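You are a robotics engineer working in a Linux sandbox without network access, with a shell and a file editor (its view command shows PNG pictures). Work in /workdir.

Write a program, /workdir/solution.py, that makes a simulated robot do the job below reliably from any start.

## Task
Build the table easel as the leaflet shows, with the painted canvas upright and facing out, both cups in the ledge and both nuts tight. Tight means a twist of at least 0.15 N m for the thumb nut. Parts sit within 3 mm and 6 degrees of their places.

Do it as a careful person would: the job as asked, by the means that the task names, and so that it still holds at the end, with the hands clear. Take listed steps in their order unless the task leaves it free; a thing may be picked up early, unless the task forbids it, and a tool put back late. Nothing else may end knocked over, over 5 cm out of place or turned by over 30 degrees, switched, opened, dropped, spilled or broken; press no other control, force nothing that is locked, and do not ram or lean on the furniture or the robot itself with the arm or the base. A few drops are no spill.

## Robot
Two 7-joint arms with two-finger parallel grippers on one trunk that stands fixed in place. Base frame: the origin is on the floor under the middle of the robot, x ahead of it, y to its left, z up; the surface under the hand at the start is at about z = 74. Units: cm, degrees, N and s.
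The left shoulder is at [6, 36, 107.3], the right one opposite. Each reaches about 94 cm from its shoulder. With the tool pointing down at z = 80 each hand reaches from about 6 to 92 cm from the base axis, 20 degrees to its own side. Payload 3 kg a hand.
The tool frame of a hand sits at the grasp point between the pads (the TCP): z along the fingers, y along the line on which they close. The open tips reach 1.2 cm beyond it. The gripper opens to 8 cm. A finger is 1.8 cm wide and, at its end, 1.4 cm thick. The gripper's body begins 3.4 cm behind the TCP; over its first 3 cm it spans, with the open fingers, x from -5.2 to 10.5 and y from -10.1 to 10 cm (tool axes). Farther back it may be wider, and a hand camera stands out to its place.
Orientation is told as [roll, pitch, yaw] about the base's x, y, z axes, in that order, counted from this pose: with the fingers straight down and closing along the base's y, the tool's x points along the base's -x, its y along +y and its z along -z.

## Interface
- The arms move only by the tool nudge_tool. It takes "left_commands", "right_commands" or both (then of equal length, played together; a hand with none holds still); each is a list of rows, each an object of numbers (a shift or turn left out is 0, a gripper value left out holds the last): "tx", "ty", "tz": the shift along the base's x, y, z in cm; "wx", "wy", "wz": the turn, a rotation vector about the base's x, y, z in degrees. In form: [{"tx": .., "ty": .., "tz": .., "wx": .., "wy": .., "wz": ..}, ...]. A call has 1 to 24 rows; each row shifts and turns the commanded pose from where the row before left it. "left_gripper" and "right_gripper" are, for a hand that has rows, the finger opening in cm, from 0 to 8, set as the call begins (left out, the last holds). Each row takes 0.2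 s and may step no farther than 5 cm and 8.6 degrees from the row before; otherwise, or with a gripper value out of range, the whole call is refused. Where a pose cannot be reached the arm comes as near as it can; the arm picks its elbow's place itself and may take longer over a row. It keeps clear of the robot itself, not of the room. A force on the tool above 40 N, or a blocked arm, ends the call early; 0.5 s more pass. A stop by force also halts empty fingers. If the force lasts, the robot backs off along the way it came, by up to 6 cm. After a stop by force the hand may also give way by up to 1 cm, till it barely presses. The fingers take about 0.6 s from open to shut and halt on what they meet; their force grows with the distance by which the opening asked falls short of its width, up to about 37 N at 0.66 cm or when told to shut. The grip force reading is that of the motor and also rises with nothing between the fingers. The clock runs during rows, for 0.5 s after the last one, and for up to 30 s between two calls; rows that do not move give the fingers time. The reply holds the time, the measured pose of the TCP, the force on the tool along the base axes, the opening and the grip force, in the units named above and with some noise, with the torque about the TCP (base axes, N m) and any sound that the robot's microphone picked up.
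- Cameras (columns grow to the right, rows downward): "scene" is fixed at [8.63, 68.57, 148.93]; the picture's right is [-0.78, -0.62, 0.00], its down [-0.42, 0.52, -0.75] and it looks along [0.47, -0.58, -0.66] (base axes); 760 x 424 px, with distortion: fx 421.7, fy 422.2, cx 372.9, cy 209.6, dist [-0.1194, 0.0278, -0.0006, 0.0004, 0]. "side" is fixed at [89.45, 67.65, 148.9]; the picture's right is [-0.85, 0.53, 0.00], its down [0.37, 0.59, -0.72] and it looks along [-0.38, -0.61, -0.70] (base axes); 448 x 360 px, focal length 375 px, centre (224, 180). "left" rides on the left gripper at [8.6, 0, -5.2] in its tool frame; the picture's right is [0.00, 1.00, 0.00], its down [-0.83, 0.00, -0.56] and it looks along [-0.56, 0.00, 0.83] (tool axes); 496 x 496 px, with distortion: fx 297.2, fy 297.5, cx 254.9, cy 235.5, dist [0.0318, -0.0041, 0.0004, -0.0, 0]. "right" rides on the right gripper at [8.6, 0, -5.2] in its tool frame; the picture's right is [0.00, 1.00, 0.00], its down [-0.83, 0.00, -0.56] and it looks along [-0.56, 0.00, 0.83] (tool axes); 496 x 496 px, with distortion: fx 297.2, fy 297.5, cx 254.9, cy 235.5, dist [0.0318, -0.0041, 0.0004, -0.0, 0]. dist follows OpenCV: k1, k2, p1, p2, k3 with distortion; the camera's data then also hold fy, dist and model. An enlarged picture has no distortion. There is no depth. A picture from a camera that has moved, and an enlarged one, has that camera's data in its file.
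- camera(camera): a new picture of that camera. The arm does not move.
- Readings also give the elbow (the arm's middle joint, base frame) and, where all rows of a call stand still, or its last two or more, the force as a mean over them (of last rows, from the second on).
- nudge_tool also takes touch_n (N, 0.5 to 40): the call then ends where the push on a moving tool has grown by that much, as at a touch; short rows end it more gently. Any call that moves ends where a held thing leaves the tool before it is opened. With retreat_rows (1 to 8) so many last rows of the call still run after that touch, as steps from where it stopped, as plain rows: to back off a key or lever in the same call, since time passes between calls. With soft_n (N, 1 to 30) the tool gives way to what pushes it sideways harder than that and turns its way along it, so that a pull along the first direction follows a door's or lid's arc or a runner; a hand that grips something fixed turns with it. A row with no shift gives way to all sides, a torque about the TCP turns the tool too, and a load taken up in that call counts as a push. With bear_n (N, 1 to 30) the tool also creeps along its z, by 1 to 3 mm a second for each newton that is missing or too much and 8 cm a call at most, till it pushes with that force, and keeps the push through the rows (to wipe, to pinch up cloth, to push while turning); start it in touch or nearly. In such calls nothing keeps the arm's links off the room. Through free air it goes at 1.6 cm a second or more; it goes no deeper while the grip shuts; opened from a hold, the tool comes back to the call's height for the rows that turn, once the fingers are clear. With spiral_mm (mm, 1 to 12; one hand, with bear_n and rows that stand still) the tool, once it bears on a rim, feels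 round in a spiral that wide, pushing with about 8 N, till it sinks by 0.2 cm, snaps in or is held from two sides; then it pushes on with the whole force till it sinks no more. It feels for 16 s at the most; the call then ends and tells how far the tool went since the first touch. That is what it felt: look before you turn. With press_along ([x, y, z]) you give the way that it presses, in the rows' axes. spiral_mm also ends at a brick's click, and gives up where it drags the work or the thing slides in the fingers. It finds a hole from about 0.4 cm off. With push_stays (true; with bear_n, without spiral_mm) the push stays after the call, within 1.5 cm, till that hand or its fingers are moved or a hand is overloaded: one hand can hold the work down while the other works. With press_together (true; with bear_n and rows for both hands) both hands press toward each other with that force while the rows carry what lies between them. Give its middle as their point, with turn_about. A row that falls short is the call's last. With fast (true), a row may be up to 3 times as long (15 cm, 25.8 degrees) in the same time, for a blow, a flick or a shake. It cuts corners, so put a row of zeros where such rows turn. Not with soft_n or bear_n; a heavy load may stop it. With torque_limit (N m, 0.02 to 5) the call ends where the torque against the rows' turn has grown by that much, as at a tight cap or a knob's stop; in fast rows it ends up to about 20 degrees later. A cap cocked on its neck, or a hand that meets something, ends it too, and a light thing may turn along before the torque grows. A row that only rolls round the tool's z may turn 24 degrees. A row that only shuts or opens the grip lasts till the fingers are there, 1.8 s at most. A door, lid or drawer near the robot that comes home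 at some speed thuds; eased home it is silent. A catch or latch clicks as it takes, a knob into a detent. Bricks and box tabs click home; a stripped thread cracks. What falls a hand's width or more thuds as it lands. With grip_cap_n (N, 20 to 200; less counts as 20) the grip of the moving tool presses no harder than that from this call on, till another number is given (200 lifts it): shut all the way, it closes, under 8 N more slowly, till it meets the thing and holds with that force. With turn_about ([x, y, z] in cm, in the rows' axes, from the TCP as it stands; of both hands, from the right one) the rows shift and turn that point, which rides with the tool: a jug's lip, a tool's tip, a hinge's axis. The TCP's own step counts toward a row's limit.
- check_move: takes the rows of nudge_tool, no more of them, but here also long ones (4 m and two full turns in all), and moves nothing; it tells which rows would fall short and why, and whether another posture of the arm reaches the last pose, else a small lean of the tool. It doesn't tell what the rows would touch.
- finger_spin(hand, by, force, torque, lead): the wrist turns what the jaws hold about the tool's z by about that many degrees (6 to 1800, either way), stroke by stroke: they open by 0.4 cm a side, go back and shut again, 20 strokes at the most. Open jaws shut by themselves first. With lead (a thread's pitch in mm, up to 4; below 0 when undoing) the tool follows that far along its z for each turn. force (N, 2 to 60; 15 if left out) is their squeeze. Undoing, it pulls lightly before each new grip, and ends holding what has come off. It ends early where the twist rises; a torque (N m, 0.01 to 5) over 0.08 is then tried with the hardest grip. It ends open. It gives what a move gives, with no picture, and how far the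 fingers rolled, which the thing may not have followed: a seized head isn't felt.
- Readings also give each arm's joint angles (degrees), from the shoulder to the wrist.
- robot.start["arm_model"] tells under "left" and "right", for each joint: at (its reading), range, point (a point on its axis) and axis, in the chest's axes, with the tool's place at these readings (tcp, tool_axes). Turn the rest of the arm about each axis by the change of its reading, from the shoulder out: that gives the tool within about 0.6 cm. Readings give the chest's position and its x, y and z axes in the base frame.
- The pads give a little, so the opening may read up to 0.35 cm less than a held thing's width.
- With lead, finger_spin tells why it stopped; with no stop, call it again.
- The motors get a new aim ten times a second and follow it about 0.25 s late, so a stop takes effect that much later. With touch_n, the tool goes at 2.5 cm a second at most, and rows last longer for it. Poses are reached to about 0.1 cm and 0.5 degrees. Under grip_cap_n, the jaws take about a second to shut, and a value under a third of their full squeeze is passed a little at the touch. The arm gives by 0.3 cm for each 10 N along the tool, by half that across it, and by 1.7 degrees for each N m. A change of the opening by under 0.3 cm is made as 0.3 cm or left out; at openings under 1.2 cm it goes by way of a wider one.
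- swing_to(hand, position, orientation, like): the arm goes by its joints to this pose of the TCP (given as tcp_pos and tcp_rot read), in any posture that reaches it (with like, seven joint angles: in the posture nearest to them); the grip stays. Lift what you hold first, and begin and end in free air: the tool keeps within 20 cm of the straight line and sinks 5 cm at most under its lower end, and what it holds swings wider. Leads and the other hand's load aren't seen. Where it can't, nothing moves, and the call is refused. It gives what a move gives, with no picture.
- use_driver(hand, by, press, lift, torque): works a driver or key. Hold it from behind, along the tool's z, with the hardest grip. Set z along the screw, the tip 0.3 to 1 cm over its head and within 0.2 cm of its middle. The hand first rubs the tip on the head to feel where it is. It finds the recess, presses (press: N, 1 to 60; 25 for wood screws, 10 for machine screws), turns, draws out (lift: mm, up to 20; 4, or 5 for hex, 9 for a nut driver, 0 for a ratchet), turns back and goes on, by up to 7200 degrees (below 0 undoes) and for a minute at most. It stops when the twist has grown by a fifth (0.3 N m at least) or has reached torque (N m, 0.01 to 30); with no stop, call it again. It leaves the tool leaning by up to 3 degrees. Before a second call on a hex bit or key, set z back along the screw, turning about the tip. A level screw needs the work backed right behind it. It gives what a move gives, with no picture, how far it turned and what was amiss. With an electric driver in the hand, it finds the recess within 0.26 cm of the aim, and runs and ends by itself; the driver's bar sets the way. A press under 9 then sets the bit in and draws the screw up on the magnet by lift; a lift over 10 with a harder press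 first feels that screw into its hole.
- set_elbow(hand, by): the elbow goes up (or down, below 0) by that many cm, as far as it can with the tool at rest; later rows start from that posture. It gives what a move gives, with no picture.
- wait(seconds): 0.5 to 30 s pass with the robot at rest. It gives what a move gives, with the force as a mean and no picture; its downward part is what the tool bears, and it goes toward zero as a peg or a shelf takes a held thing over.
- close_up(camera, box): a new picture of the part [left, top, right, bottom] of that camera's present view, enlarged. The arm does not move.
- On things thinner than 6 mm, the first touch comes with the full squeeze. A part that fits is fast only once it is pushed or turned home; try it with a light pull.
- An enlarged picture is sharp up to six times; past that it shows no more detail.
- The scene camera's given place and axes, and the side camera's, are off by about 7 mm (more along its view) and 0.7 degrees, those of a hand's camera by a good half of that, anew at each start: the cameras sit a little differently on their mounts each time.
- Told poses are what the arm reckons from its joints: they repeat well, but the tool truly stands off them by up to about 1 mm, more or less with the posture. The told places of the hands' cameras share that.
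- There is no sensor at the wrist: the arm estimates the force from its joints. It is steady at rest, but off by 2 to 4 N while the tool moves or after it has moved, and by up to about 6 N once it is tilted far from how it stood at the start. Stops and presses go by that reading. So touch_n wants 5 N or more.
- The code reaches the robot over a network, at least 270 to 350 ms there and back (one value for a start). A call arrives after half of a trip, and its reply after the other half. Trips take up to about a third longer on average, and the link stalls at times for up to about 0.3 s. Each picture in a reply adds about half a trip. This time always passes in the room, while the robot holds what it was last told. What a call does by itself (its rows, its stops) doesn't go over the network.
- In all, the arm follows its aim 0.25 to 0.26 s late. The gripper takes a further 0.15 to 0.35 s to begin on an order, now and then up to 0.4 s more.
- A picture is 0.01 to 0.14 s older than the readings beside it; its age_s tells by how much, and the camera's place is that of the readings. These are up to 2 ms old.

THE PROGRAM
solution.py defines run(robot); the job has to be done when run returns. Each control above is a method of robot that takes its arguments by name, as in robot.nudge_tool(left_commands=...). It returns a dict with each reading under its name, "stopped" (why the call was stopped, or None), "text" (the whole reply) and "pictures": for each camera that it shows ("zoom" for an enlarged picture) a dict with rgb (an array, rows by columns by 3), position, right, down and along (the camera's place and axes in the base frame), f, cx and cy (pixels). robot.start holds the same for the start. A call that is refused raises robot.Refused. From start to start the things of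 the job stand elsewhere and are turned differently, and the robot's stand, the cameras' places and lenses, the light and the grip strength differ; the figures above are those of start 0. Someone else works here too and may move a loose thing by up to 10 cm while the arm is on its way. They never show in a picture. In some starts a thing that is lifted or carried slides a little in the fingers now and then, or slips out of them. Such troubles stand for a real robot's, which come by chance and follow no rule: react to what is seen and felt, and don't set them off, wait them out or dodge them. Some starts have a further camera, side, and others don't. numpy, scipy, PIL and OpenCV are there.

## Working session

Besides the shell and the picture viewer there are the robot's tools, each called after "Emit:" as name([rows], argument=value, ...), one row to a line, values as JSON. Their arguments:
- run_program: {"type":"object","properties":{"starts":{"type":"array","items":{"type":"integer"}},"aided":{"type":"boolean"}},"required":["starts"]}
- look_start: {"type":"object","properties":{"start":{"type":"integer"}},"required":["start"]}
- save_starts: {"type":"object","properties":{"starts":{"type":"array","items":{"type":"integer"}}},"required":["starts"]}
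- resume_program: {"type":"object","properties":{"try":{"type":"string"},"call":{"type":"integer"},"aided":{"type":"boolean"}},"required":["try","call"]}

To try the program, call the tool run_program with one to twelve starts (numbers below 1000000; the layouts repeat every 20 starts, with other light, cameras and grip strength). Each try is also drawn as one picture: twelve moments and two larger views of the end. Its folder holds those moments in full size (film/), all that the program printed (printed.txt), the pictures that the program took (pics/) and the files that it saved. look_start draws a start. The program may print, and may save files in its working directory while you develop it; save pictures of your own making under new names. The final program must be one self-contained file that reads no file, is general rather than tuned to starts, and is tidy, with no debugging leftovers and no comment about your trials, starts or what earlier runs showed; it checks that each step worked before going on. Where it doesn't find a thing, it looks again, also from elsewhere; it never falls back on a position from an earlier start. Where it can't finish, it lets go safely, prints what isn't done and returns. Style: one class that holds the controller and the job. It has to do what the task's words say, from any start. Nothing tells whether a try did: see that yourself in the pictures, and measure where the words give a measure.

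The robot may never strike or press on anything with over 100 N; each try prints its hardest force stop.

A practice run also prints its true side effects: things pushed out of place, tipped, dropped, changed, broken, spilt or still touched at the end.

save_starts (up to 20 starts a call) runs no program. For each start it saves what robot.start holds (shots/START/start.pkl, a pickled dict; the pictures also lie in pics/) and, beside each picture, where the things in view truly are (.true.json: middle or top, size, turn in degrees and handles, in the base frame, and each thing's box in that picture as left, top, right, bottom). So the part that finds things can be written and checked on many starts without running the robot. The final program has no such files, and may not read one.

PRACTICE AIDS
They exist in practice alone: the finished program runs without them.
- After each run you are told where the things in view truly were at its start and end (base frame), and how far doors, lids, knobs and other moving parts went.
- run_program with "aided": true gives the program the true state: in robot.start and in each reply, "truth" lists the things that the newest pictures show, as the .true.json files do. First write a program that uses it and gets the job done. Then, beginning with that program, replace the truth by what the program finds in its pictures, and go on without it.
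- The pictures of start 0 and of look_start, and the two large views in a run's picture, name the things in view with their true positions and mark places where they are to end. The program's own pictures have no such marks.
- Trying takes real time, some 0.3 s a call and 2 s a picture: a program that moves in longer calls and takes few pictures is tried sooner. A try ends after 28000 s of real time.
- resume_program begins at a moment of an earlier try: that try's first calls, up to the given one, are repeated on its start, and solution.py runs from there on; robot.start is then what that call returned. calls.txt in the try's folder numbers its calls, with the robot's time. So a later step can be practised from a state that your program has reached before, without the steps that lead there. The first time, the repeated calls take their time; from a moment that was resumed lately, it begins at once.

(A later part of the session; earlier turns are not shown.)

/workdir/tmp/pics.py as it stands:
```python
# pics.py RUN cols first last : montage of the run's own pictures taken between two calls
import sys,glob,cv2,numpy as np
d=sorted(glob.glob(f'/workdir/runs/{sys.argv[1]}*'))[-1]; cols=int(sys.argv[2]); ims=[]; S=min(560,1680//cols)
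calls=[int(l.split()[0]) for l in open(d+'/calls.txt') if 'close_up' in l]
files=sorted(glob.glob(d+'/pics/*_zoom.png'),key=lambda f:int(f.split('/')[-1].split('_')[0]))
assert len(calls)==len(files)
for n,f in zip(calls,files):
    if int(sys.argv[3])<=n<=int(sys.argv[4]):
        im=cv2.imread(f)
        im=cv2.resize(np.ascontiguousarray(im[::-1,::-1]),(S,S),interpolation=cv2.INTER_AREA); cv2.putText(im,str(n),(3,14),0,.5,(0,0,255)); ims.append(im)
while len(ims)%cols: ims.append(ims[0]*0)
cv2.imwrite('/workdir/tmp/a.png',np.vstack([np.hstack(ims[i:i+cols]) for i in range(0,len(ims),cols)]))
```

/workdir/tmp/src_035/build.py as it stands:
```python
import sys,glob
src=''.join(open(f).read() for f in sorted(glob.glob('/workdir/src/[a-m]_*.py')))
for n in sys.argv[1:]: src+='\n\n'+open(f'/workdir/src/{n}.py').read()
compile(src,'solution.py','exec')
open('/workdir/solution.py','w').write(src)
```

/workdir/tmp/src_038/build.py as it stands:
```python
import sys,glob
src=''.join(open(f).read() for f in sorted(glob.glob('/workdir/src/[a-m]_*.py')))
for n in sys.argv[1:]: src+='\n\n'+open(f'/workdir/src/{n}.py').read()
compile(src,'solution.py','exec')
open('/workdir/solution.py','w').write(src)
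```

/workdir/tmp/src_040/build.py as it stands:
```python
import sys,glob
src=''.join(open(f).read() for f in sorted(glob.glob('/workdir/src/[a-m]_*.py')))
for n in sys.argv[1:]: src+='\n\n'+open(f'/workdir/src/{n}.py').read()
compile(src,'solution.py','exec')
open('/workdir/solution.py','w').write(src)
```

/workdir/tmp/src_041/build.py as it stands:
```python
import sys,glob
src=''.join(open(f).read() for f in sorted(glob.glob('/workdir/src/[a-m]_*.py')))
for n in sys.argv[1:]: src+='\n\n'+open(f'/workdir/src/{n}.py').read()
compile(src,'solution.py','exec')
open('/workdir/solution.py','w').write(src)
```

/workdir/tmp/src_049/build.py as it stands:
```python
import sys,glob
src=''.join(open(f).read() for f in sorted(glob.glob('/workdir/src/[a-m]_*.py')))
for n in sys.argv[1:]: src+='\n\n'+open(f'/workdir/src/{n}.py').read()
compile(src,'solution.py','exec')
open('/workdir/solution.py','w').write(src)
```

View /workdir/tmp/a.png

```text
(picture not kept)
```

```bash
cd /workdir && cat src/d_find.py
```

```text
    # ------------------------------------------------------------ finding the parts

    def survey(self, shift=(0, 0, 0)):
        """Pictures of the whole table from above."""
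        views = []
        for hand in HANDS:
            if not self.held(hand):
                self.park(OTHER[hand])
                for spot in SURVEY_SPOTS[hand]:
                    camera = pose(turn=18 * Y) @ TOOL_DOWN @ self.mount[hand]
                    tool = placed_at(camera, np.add(spot, shift)) @ inverse(self.mount[hand])
                    while self.strain(hand, [tool]) > 0.3 and tool[0, 3] > 50:
                        tool = shifted(tool, -2 * X)
                    self.travel(hand, tool, grip=8)
                    views.append(self.snap(hand))
        return views

    def masked(self, view, layer):
        """A layer of the view with NaN where something known stands."""
        covered = np.zeros(layer.shape, np.uint8)
        for body in self.blockers(view):
            local = apply(inverse(self.camera(view)), body.corners)
            if local[:, 2].min() > 1:
                outline = cv2.convexHull(self.project(view.lens, local).astype(np.int32))
                cv2.fillConvexPoly(covered, outline, 1)
        return np.float32(np.where(cv2.dilate(covered, np.ones((7, 7))), np.nan, layer))

    def look_up(self, view, layer, grid):
        """A layer's values where the view shows a grid of points; NaN outside the picture."""
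        pixels = self.project(view.lens, apply(inverse(self.camera(view)), grid))
        return cv2.remap(np.float32(layer), np.float32(pixels), None, cv2.INTER_LINEAR,
                         borderValue=np.nan)

    def plans(self, views, layer, height):
        """Each view's layer laid on the table's grid at a height; NaN where it is hidden."""
        return np.array([self.look_up(view, self.masked(view, layer(view)), CELLS + height * Z)
                         for view in views])

    @staticmethod
    def merged(plans, unseen=0.2):
        """The mean of the plans, with a fixed value where none shows anything."""
        count = np.isfinite(plans).sum(0)
        return np.float32(np.where(count, np.nansum(plans, 0) / np.maximum(count, 1), unseen))

    @staticmethod
    def stencil(solids, frame, border):
        """Weights that add up a plan inside these solids' outline and subtract it just outside."""
        outlines = [apply(frame, body.corners)[:, 1::-1] / CELL for body in solids]
        half = int(max(np.abs(outline).max() for outline in outlines) + border / CELL + 3)
        inside = np.zeros((2 * half + 1,) * 2, np.uint8)
        for outline in outlines:
            fine = np.rint((outline + half) * 16).astype(np.int32)
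            cv2.fillConvexPoly(inside, cv2.convexHull(fine), 1, shift=4)
        distance = cv2.distanceTransform(1 - inside, cv2.DIST_L2, 3) * CELL
        ring = (distance > 0.2) & (distance < border)
        return (inside / inside.sum() - ring / ring.sum()).astype(np.float32)

    @staticmethod
    def peaks(score, count, gap):
        """The places and values of a plan's highest hills."""
        tops = np.argwhere((score == cv2.dilate(score, np.ones((int(gap / CELL) | 1,) * 2)))
                           & (score > score.max() / 10))
        tops = tops[np.argsort(-score[tuple(tops.T)])[:count]]
        return [(CELLS[i, j], score[i, j]) for i, j in tops]

    @staticmethod
    def resting(model, up, yaw, spot=(0, 0, 0)):
        """The part's pose with this axis up, its middle over the spot and its foot at it."""
        frame = pose(turn=yaw * Z) @ pose(turn=180 * X if up[2] < -0.9 else swing(up, Z))
        middle, foot = apply(frame, model.middle), apply(frame, model.corners)[:, 2].min()
        return shifted(frame, np.subtract(spot, [*middle[:2], foot]))

    def matches(self, model, up, plan, allowed, border=1.0, yaws=None, count=4):
        """The best places for the part's outline in a plan, each with its score."""
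        if yaws is None:
            yaws = np.linspace(0, 360, 2 * int(12 + 2 * model.size), endpoint=False)
        found = []
        for yaw in yaws:
            kernel = self.stencil(model.solids, self.resting(model, up, yaw), border)
            score = cv2.filter2D(plan, -1, kernel, borderType=cv2.BORDER_REPLICATE) * allowed
            found += [(value, yaw, spot) for spot, value in self.peaks(score, count, 3)]
        chosen = []
        for value, yaw, spot in sorted(found, key=lambda match: -match[0]):
            if len(chosen) < count and value > 0.3 and not any(
                    length(spot - s) < 2 and abs((yaw - y + 180) % 360 - 180) < 25 + 400 * (
                        len(model.turns) > 4) for _, y, s in chosen):
                chosen.append((value, yaw, spot))
        return chosen

    def nearest_views(self, views, point, count=3):
        """The views that have a point nearest to their middle."""
        def offside(view):
            pixel = self.project(view.lens, apply(inverse(self.camera(view)), point))
            return length(pixel - np.array(view.warm.shape[::-1]) * [0.5, 0.4])
        return sorted(views, key=offside)[:count]

    def fit_guess(self, kind, place, views):
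        """Fits a part from a guessed place; it lies level unless it leans on something."""
        model = SHAPES[kind]
        views = self.nearest_views(views, apply(place, model.middle))
        level = self.fit(new_thing(kind, place), views, [0.4, 0.4, 0.04, 0.1, 0.1, 3])
        if level.support > 0.8:
            return level
        leaning = self.fit(new_thing(kind, place), views, [0.4, 0.4, 0.4, 4, 4, 3])
        sunk = any(corner[2] < self.surface_under(corner) - 0.4
                   for corner in apply(leaning.place, model.corners))
        return leaning if leaning.found > 1.2 * level.found and not sunk else level

    def find_furniture(self, views):
        """Finds the table's green top, the parts board on it and the leaflet behind that."""
        green = self.merged(self.plans(views, lambda view: view.green, TABLE_TOP), 0)
        patches = ndimage.label(ndimage.binary_opening(green > 0.6, iterations=3))[0]
        large = (np.bincount(patches.ravel()) * CELL ** 2 > 100)[patches] & (patches > 0)
        if not large.any():
            raise RuntimeError("the table is not in view")
        found = self.matches(SHAPES["board"], Z, 1 - green, self.hull_of(large), 3,
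                             range(-120, -59))
        if not found:
            raise RuntimeError("the parts board is not in view")
        _, yaw, spot = found[0]
        self.board = self.add_thing("board", pose(spot + TABLE_TOP * Z, yaw * Z))
        self.locate(self.board, self.nearest_views(views, self.board.place[:3, 3], 6),
                    [0.7, 0.7, 0.02, 0.01, 0.01, 0.7], needed=0)
        self.table = self.hull_of(large | self.near_board(5))
        white = self.merged(self.plans(views, self.whiteness, TABLE_TOP), 0)
        foot = Record(solids=[prism(rectangle(0, 0, 42, 6), 0, 1)], middle=np.zeros(3), turns=[0],
                      corners=np.zeros((1, 3)))
        found = self.matches(foot, Z, 1 - green + white, self.table, 3, range(-120, -59, 2))
        for _, yaw, spot in found:
            if apply(inverse(self.board.place), spot)[1] > 18:
                self.add_thing("leaflet", pose(spot + TABLE_TOP * Z, yaw * Z) @ pose(-3 * Y))
                break

    @staticmethod
    def hull_of(cells):
        """The cells of the table's grid that lie within the convex hull of these."""
        outline = cv2.convexHull(np.argwhere(cells)[:, ::-1].astype(np.int32))
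        return cv2.fillConvexPoly(np.zeros(GRID_SIZE, np.uint8), outline, 1)

    @staticmethod
    def whiteness(view):
        return ((view.brightness > 160) | (view.warmth > 0.08)) & ~view.warm & ~view.green

    def find_cloths(self, views):
        """Adds the bulky things that lie on the table beside the board."""
        green = self.merged(self.plans(views, lambda view: view.green, TABLE_TOP), 1)
        covered = np.uint8((green < 0.3) & ~self.near_board(1)) * self.table
        disc = cv2.getStructuringElement(cv2.MORPH_ELLIPSE, (int(8 / CELL),) * 2)
        patches, count = ndimage.label(cv2.morphologyEx(covered, cv2.MORPH_OPEN, disc))
        for number in range(1, count + 1):
            outline = cv2.boxPoints(cv2.minAreaRect(np.float32(CELLS[patches == number, :2])))
            self.add_thing("cloth", pose(TABLE_TOP * Z), shape([prism(outline, 0, 4.5, (0, 1))]))

    def near_board(self, margin):
        """The cells of the table's grid that lie within a margin round the board."""
        local = np.abs(apply(inverse(self.board.place), CELLS))
        return (local[..., 0] < 41 + margin) & (local[..., 1] < 15 + margin)

    def missing(self, kind):
        """How many parts of this kind have no known place."""
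        return SHAPES[kind].count - sum(thing.kind == kind for thing in self.things)

    def spot_parts(self, kind, views):
        """Adds the parts of this kind that the survey shows and that aren't known yet."""
        model, guesses, count = SHAPES[kind], [], 3 + 2 * self.missing(kind)
        allowed, yaws = cv2.dilate(self.table, np.ones((9, 9))), [0] if kind == "nut" else None
        for up in model.rests if len(self.calibrated) == 2 else model.rests[:1]:
            top = TABLE_TOP + BOARD_THICKNESS + np.ptp(model.corners @ up)
            if kind == "canvas":
                plan = self.merged(self.plans(views, self.whiteness, top)) ** 2
                allowed, yaws = self.near_board(10), range(0, 180, 3)
            else:
                plan = self.merged(self.plans(views, lambda view: view.warm, top - 0.3))
            for value, yaw, spot in self.matches(model, up, plan, allowed, yaws=yaws, count=count):
                guesses.append((value, self.resting(model, up, yaw,
                                                    spot + self.surface_under(spot) * Z)))
        fits = []
        for value, place in sorted(guesses, key=lambda guess: -guess[0])[:count + 2]:
            fit = self.fit_guess(kind, place, views)
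            fits.append((value * self.merit(fit), fit))
        for _, fit in sorted(fits, key=lambda rated: -rated[0]):
            if self.missing(kind) and fit.support > 0.45 and self.is_vacant(model, fit.place):
                self.add_thing(kind, fit.place)

    def is_vacant(self, model, place):
        """Whether the part could be at this place without lying inside another one or the table."""
        core = apply(place, (model.corners + 2 * model.middle) / 3)
        return self.clearance(core, self.obstacles([self.board])) > -0.1

    def glints(self, views):
        """Places where something small and grey, such as a steel cup, stands out on the table."""
        def corners(view):
            strength = cv2.cornerMinEigenVal(view.brightness / np.median(view.brightness), 5)
            wood = cv2.dilate(np.uint8(view.warm), np.ones((9, 9)))
            return np.sqrt(strength.clip(0)) * (1 - wood)

        plans = self.plans(views, corners, TABLE_TOP + 2.7)
        seen = np.isfinite(plans)
        blurred = np.array([cv2.GaussianBlur(plan, (0, 0), 1 / CELL)
                            for plan in np.nan_to_num(plans)])
        score = np.exp(self.merged(np.where(seen, np.log(blurred + 1e-3), np.nan), -7))
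        background = cv2.medianBlur(cv2.resize(score, None, fx=0.2, fy=0.2), 5)
        score -= 2 * background.repeat(5, 0).repeat(5, 1)
        spots = self.peaks(score * cv2.dilate(self.table, np.ones((13, 13))), 8, 5)
        return [spot + self.surface_under(spot) * Z for spot, _ in spots]

    def spot_cups(self, views):
        """Takes a close look at each glint, till both cups are known."""
        for spot in self.glints(views):
            room = self.clearance(np.array([spot + 1.6 * Z]), self.obstacles([self.board]), 0)
            if self.missing("cup") and room > 0.5:
                with contextlib.suppress(RuntimeError):
                    self.examine_glint(spot)

    def best_cup(self, spot, view):
        """The fit of a cup that stands, lies or leans on the board's edge near this spot."""
        levels = list({self.surface_under(spot + (x, y, 0)) for x, y in circle(0, 0, 3, 8)})
        guesses, lean = [(Z, 0)] * 10 + [(X, yaw) for yaw in range(0, 180, 8)], 0.5
        if len(levels) > 1:
            guesses, lean = guesses + [(unit(3 * Z + X), yaw) for yaw in range(0, 360, 15)], 10
        foot = np.array([*spot[:2], np.mean(levels)])
        places = [self.resting(SHAPES["cup"], up, yaw, foot + pose(turn=137 * k * Z)[:3, 0])
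                  for k, (up, yaw) in enumerate(guesses)]
        for slack, keep in ((0.9, 5), (0.4, 2), (0.2, 1)):
            fits = [self.fit(new_thing("cup", place), [view],
                             [slack, slack, 0.1 + lean / 30, lean, lean, 8]) for place in places]
            fits.sort(key=lambda fit: -fit.support * min(1, fit.found / 30)
                      - 0.3 * self.is_steel(fit.place, view))
            places = [fit.place for fit in fits[:keep]]
        return fits[0]

    def examine_glint(self, spot):
        """Adds a cup if there is one at this spot; a slanting look tells which end is open."""
        hand, model = self.nearest_hand(spot), SHAPES["cup"]
        around = apply(pose(spot), prism(rectangle(0, 0, 5, 5), 0, 3.6).corners)
        self.park(OTHER[hand])
        views = [self.look_at(hand, around, 22)]
        fit = self.best_cup(spot, views[0])
        if fit.support < 0.3 or not self.is_steel(fit.place, views[0]):
            return
        axis = fit.place[:3, 2] * np.sign(fit.place[0, 2])
        yaw = np.degrees(np.arctan2(axis[1], axis[0])) * (abs(axis[2]) < 0.7)
        for turn in (0, 180, 60):
            views.append(self.look_at(hand, around, 22, yaw + turn, -15))
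            fit = self.fit(new_thing("cup", fit.place), views, [0.3, 0.3, 0.4, 3, 3, 3])
            sight = unit(self.camera(views[-1])[:3, 3] - apply(fit.place, model.middle))
            place = fit.place if sight @ fit.place[:3, 2] > 0 else fit.place @ CUP_FLIP
            if fit.support < 0.4 or not self.is_vacant(model, place):
                return
            if sight @ place[:3, 2] > 0.35:
                place = place if self.is_mouth(place, views[-1]) else place @ CUP_FLIP
                self.add_thing("cup", frame_of(place[:3, 3], place[:3, 2], Z + X / 1000))
                return

    def is_steel(self, place, view):
        """Whether the view is grey with bright spots where the cup would be.

        The steel may mirror some of the table's green.
        """
        middle = apply(inverse(self.camera(view)) @ place, SHAPES["cup"].middle)
        disc = [middle + (x, y, 0) for r in (0.3, 0.6, 0.9, 1.2) for x, y in circle(0, 0, r)]
        pixels = self.project(view.lens, np.array(disc)).T[::-1]
        coloured, brightness = (ndimage.map_coordinates(np.float32(layer), pixels, order=1)
                                for layer in (view.green / 5 + view.warm, view.brightness))
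        bright, dark = np.percentile(brightness, (95, 15))
        return coloured.mean() < 0.11 and bright > 1.25 * dark

    def is_mouth(self, place, view):
        """Whether the cup's upper end has a thin, bright rim; its bottom is an even mirror."""
        rings = [[(x, y, 3.4) for x, y in circle(0, 0, r)] for r in np.linspace(1.25, 1.55, 7)]
        pixels = self.project(view.lens, apply(inverse(self.camera(view)) @ place, rings))
        values = np.log(ndimage.map_coordinates(view.brightness, pixels.T[::-1], order=1) + 5)
        return np.median((values[:, 2:] - values[:, :-2]).max(1)) > 0.2
```

```bash
cd /workdir && python3 src/build.py x_dev x_run1 && echo '{"verbose":1,"tries":6,"last":0}' > tmp/dev.json; cd tmp; python3 pics.py 049_start278 6 1 70
```

```text
(no output)
```

Emit:
run_program(starts=[278])

```text
start 278: the program ran to its end; ended at 202 s after 95 calls; force stops 0; side effects: none; picture: runs/050_start278/film.png
truly, at the start (base frame, cm): easel base middle [58.3, 23.5, 76.1], turned -79.0 degrees; front stretcher middle [46.2, 45.5, 75.8], turned -92.0 degrees; upright middle [36.6, 49.4, 75.8], turned -172.0 degrees; corner brace middle [36.3, 9.8, 75.6], turned -116.0 degrees; corner brace middle [35.9, 2.2, 75.6], turned -116.0 degrees; upright middle [41.6, 49.2, 75.8], turned -172.0 degrees; corner brace middle [35.6, -5.5, 75.6], turned -116.0 degrees; corner brace middle [35.3, -13.2, 75.6], turned -116.0 degrees; canvas ledge middle [55.1, 48.6, 75.8], turned -92.0 degrees; painted canvas middle [58.2, 0.9, 82.4], turned -92.0 degrees; clamp rail middle [49.8, 2.2, 75.8], turned 98.0 degrees; dipper cup middle [43.8, -16.5, 76.6], turned -53.0 degrees; dipper cup middle [53.9, -13.5, 76.6], turned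 -81.0 degrees; thumb nut middle [43.2, 10.1, 75.5], turned 88.0 degrees; thumb nut middle [43.0, 4.1, 75.5], turned 88.0 degrees; long grey parts board middle [47.6, 23.4, 75.0], turned -92.0 degrees
truly, at the end (base frame, cm): easel base middle [52.0, 26.1, 76.2], turned -92.0 degrees; front stretcher middle [46.2, 45.5, 75.8], turned -92.0 degrees; upright middle [36.6, 49.4, 75.8], turned -161.0 degrees; corner brace middle [36.3, 9.8, 75.6], turned -113.0 degrees; corner brace middle [35.9, 2.2, 75.6], turned -113.0 degrees; upright middle [41.6, 49.2, 75.8], turned -161.0 degrees; corner brace middle [35.6, -5.5, 75.6], turned -113.0 degrees; corner brace middle [35.3, -13.2, 75.6], turned -113.0 degrees; canvas ledge middle [55.1, 48.6, 75.8], turned -92.0 degrees; painted canvas middle [58.2, 0.9, 82.4], turned -92.0 degrees; clamp rail middle [49.8, 2.2, 75.8], turned 98.0 degrees; dipper cup middle [43.8, -16.5, 76.6], turned -53.0 degrees; dipper cup middle [53.9, -13.5, 76.6], turned -81.0 degrees; thumb nut middle [43.2, 10.1, 75.5], turned 88.0 degrees; thumb nut middle [43.0, 4.1, 75.5], turned 88.0 degrees; yellow petal middle [61.2, -77.0, 74.8], turned 8.0 degrees
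[95] FINISHED
```

View /workdir/tmp/a.png

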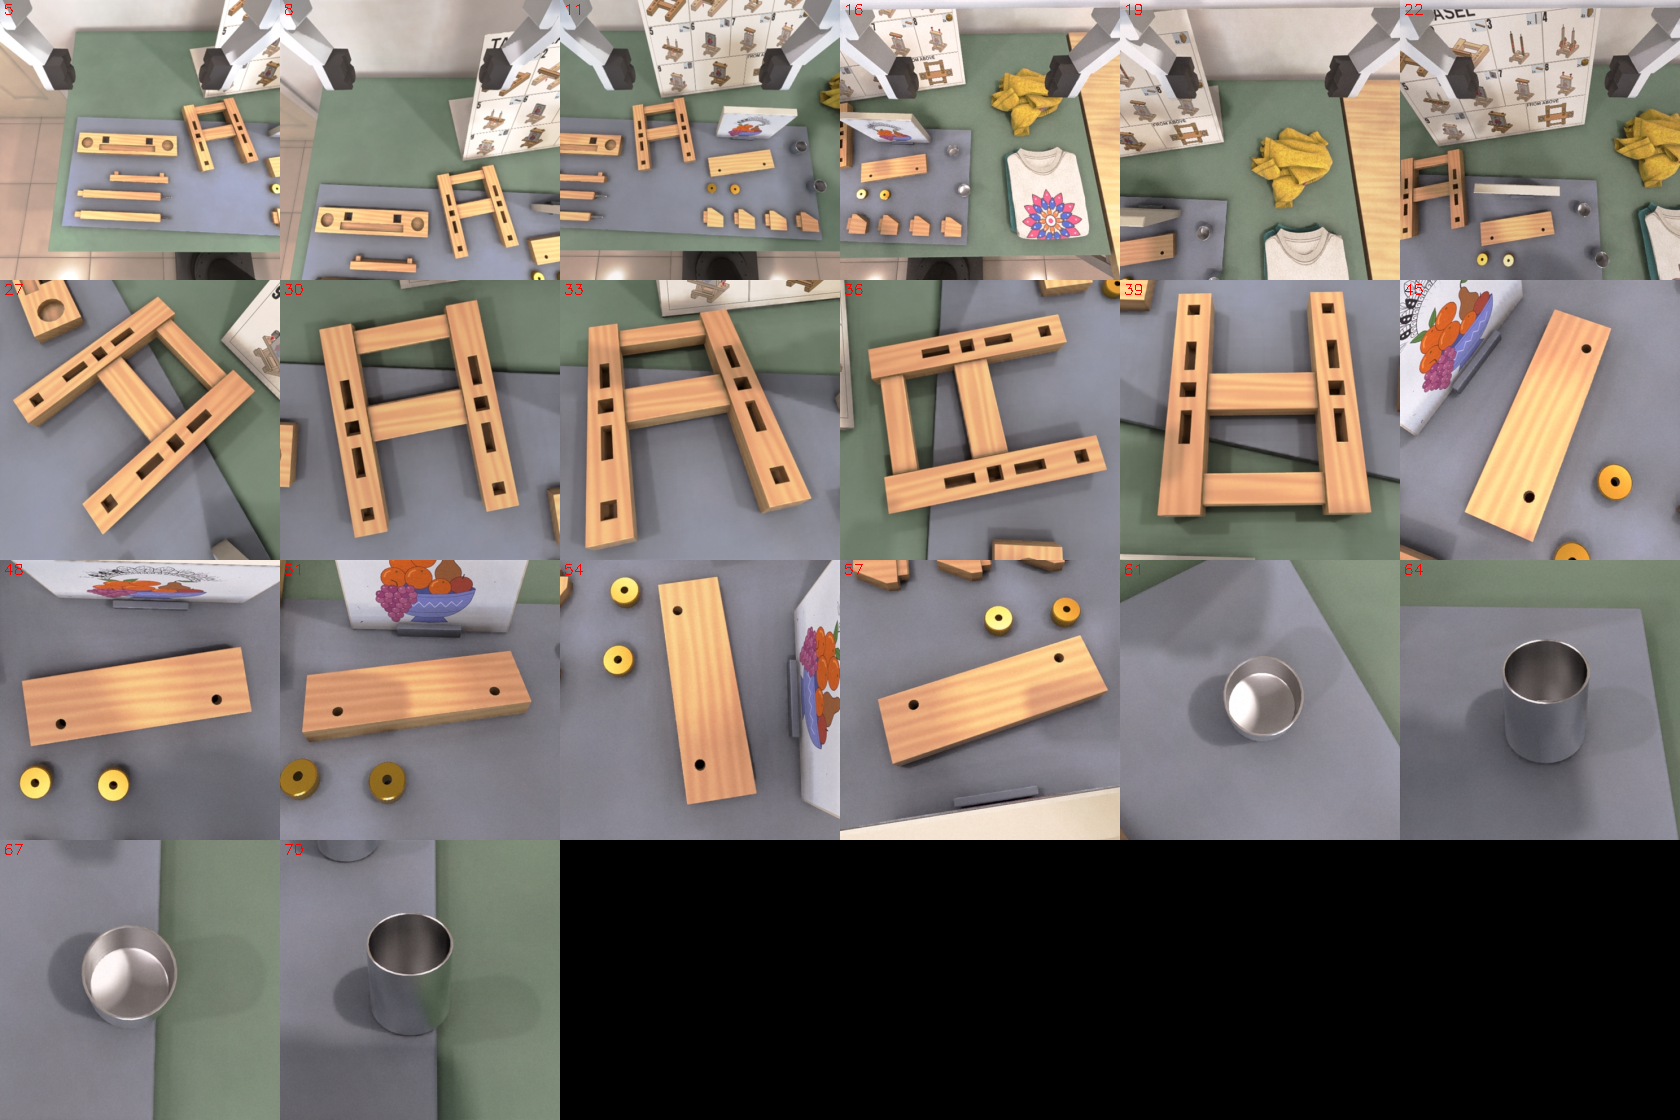

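```bash
cd /workdir; cat tmp/log.sh; bash tmp/log.sh 050_start278 | head -80; wc -l src/*.py
```

```text
#!/bin/bash
# log.sh RUN [grep pattern]
f=$(ls -d /workdir/runs/$1* | tail -1)/log.txt
sed 's/stopped in row.*as the tool got/TOUCH/; s/  */ /g; s/\[ /[/g' $f | grep -E "${2:-.}" | cut -c1-${3:-220}
[22] fit board@None v19 sup [0.64 0.58 0.89 0.5 0.47 0.78] n=180 d [-0.05 -0.24 -0.02] [0. 0. 0.6]
[22] fit board@None v19 sup [0.43 0.46 0.48 0.4 0.31 0.42] n=116 d [-0.32 -0.2 -0.02] [0. -0. 0.2]
[70] board [47.3 23.3 74.4]; leaflet [83.3 5.8 87.2]; canvas [57.8 1. 82.3]; base [58.2 23.5 76.1]; ledge [54.9 48.7 75.8]; rail [49.4 2.1 75.8]; upright [36.4 49.5 75.8]; upright [41.4 49.2 75.8]; stretcher [46. 45.5 75
[70] == -1 cpu 55
[72] take base left at [62.7 18.3 76.3] z [-0. 0. -1.] x [-0.98 -0.19 0. ]
[88] nudge_tool left {'touch_n': 5} -> TOUCH F [0.4, -0.9, -2.3] at [55.07 19.99 76.38] op 3.0
[93] == 0 cpu 57
[93] free_hands
FINISHED
   381 src/a_model.py
   304 src/b_motion.py
     5 src/build.py
   229 src/c_vision.py
   274 src/d_find.py
    87 src/d_search.py
    21 src/devtools.py
   233 src/e_plan.py
   440 src/f_handle.py
   123 src/g_job.py
    14 src/h_build.py
    18 src/x_cups.py
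   188 src/x_dev.py
    18 src/x_run1.py
    14 src/x_survey.py
     6 src/x_t.py
  2355 total
```

```bash
cd /workdir; cat src/g_job.py; cat src/h_build.py
```

```text
    # ------------------------------------------------------------ the job

    def take_stock(self, views, kinds):
        """Brings the list of loose things up to date from a survey."""
        afresh = not self.board
        if afresh:
            self.find_furniture(views)
        for thing in [thing for kind in kinds for thing in self.loose(kind)]:
            nearest = self.nearest_views(views, apply(thing.place, thing.shape.middle))
            fit = self.fit(thing, nearest, [0.1, 0.1, 0.05, 0.5, 0.5, 1], search=False)
            if fit.support < (0.25 if thing.kind == "cup" else 0.55) and fit.expected > 8:
                self.forget(thing)
        for kind in kinds:
            if self.missing(kind) and kind != "cup":
                self.spot_parts(kind, views)
        if self.missing("base") and not afresh:
            self.things.append(self.base)
        self.base = next(iter(self.loose("base")), None)
        if afresh:
            self.find_cloths(views)
        for kind in ("canvas", "base"):
            if self.missing(kind):
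                raise RuntimeError(f"the {kind} was not found")
        if self.loose("canvas") and not self.loose("holder"):
            self.add_thing("holder", self.loose("canvas")[0].place)
        if "cup" in kinds:
            self.spot_cups(views)

    def look_round(self, shift):
        """Surveys the table; the first time, the cameras are measured as well."""
        views = self.survey(shift)
        if len(self.calibrated) < 2:
            self.take_stock(views, ("canvas", "base", "rail"))
            for hand in HANDS:
                if hand not in self.calibrated:
                    self.calibrate(hand)
            self.things, self.board = [], None
        self.take_stock(views, KINDS)
        return views

    def find_parts(self):
        """Looks for the parts from up to three sides; any still hidden may show later."""
        for shift in SURVEY_SHIFTS[:3]:
            if any(self.missing(kind) for kind in KINDS):
                self.look_round(shift)

    def site(self):
        """The base's place for the build: on the board, between the parts, facing the robot."""
        board = self.board.place
        back = np.clip(52 - board[0, 3], -4.5, 4.5)
        return board @ pose((-3, back, BOARD_THICKNESS))

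    def loose_in(self, space, frame, kinds):
        """The loose parts of these kinds that lie in a space or right beside it."""
        zone = self.bodies([space], frame)
        return [thing for kind in kinds for thing in self.loose(kind)
                if self.clearance(apply(thing.place, self.part_points[kind]), zone, 0) < 1]

    def clear(self, space, frame, kinds):
        """Moves the loose parts of these kinds that lie in a space to free places."""
        for thing in self.loose_in(space, frame, kinds):
            way = self.way_to_carry(thing, self.free_places(thing, thing.place[:3, 3]))
            if way:
                self.carry(way)
            else:
                self.salvage(thing)

    def position_base(self):
        """Clears the site and puts the base on it."""
        self.clear(WORK_SPACE, self.site(), ("cup", "nut"))
        self.clear(FOOTPRINT, self.site(), SMALL_KINDS)
        shift, turn = difference(self.base.place, self.site())
        if length(shift) > 1.5 or length(turn) > 4 or abs(shift[2]) > 0.2:
            way = self.way_to_carry(self.base, [self.site()])
            if not way:
                raise RuntimeError("no hand can move the base")
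            self.carry(way)
        hand = self.nearest_hand(self.base.place[:3, 3])
        self.park(OTHER[hand])
        view = self.look_at(hand, self.corners_of(self.base), 32)
        self.locate(self.base, [view], [0.3, 0.3, 0.05, 0.1, 0.1, 2])

    def seated(self, seat):
        return next((thing for thing in self.things if thing.seat is seat), None)

    def do_step(self, kind, seat):
        """Fits one part. Till the rail holds the canvas, a knock may have thrown that off."""
        if kind == "rail" and not self.seated(seat):
            self.do_step("canvas", dict(STEPS)["canvas"])
        self.clear(FOOTPRINT, self.base.place, [other for other in SMALL_KINDS if other != kind])
        thing = self.seated(seat) or self.mount_part(kind, seat)
        if kind == "nut":
            self.tighten(thing)
        self.inspect(thing)

    def free_hands(self):
        """Puts down whatever the hands hold, and takes them out of the way."""
        for hand in sorted(HANDS, key=lambda hand: bool(self.held(hand))):
            thing = self.held(hand)
            if thing and self.opening(hand) < thing.width - 0.6:
                self.forget(thing)
            if self.held(hand):
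                self.lay_down(hand)
            elif self.clearance(apply(self.tool(hand), self.hand_points(self.opening(hand))),
                                self.obstacles(hands=[OTHER[hand]])) < 1.5:
                self.let_go(hand)
            self.park(hand)

    def persist(self, step, *arguments):
        """Does a step; after trouble, looks over the table and tries again. Tells if it worked."""
        self.holds_used = []
        for shift in [None, *SURVEY_SHIFTS[::-1]]:
            self.holds_failed = list(self.holds_used)
            try:
                if shift:
                    self.free_hands()
                    self.search(self.look_round(shift))
                step(*arguments)
                return True
            except Exception as trouble:
                print(f"Trouble: {trouble}.")
        return False

    def build(self):
        """Does the leaflet's steps in their order, and ends with the hands empty and clear."""
        jobs = [("find the parts", self.find_parts), ("put the base in place", self.position_base)]
        jobs += [(f"fit the {kind}", self.do_step, kind, seat) for kind, seat in STEPS]
        while jobs and self.persist(*jobs[0][1:]):
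            jobs.pop(0)
        if not self.persist(self.free_hands):
            jobs.append(("take the hands clear",))
        print("Not done: " + ", ".join(job[0] for job in jobs) if jobs else "The easel is built.")


def run(robot):
    EaselBuilder(robot).build()
```

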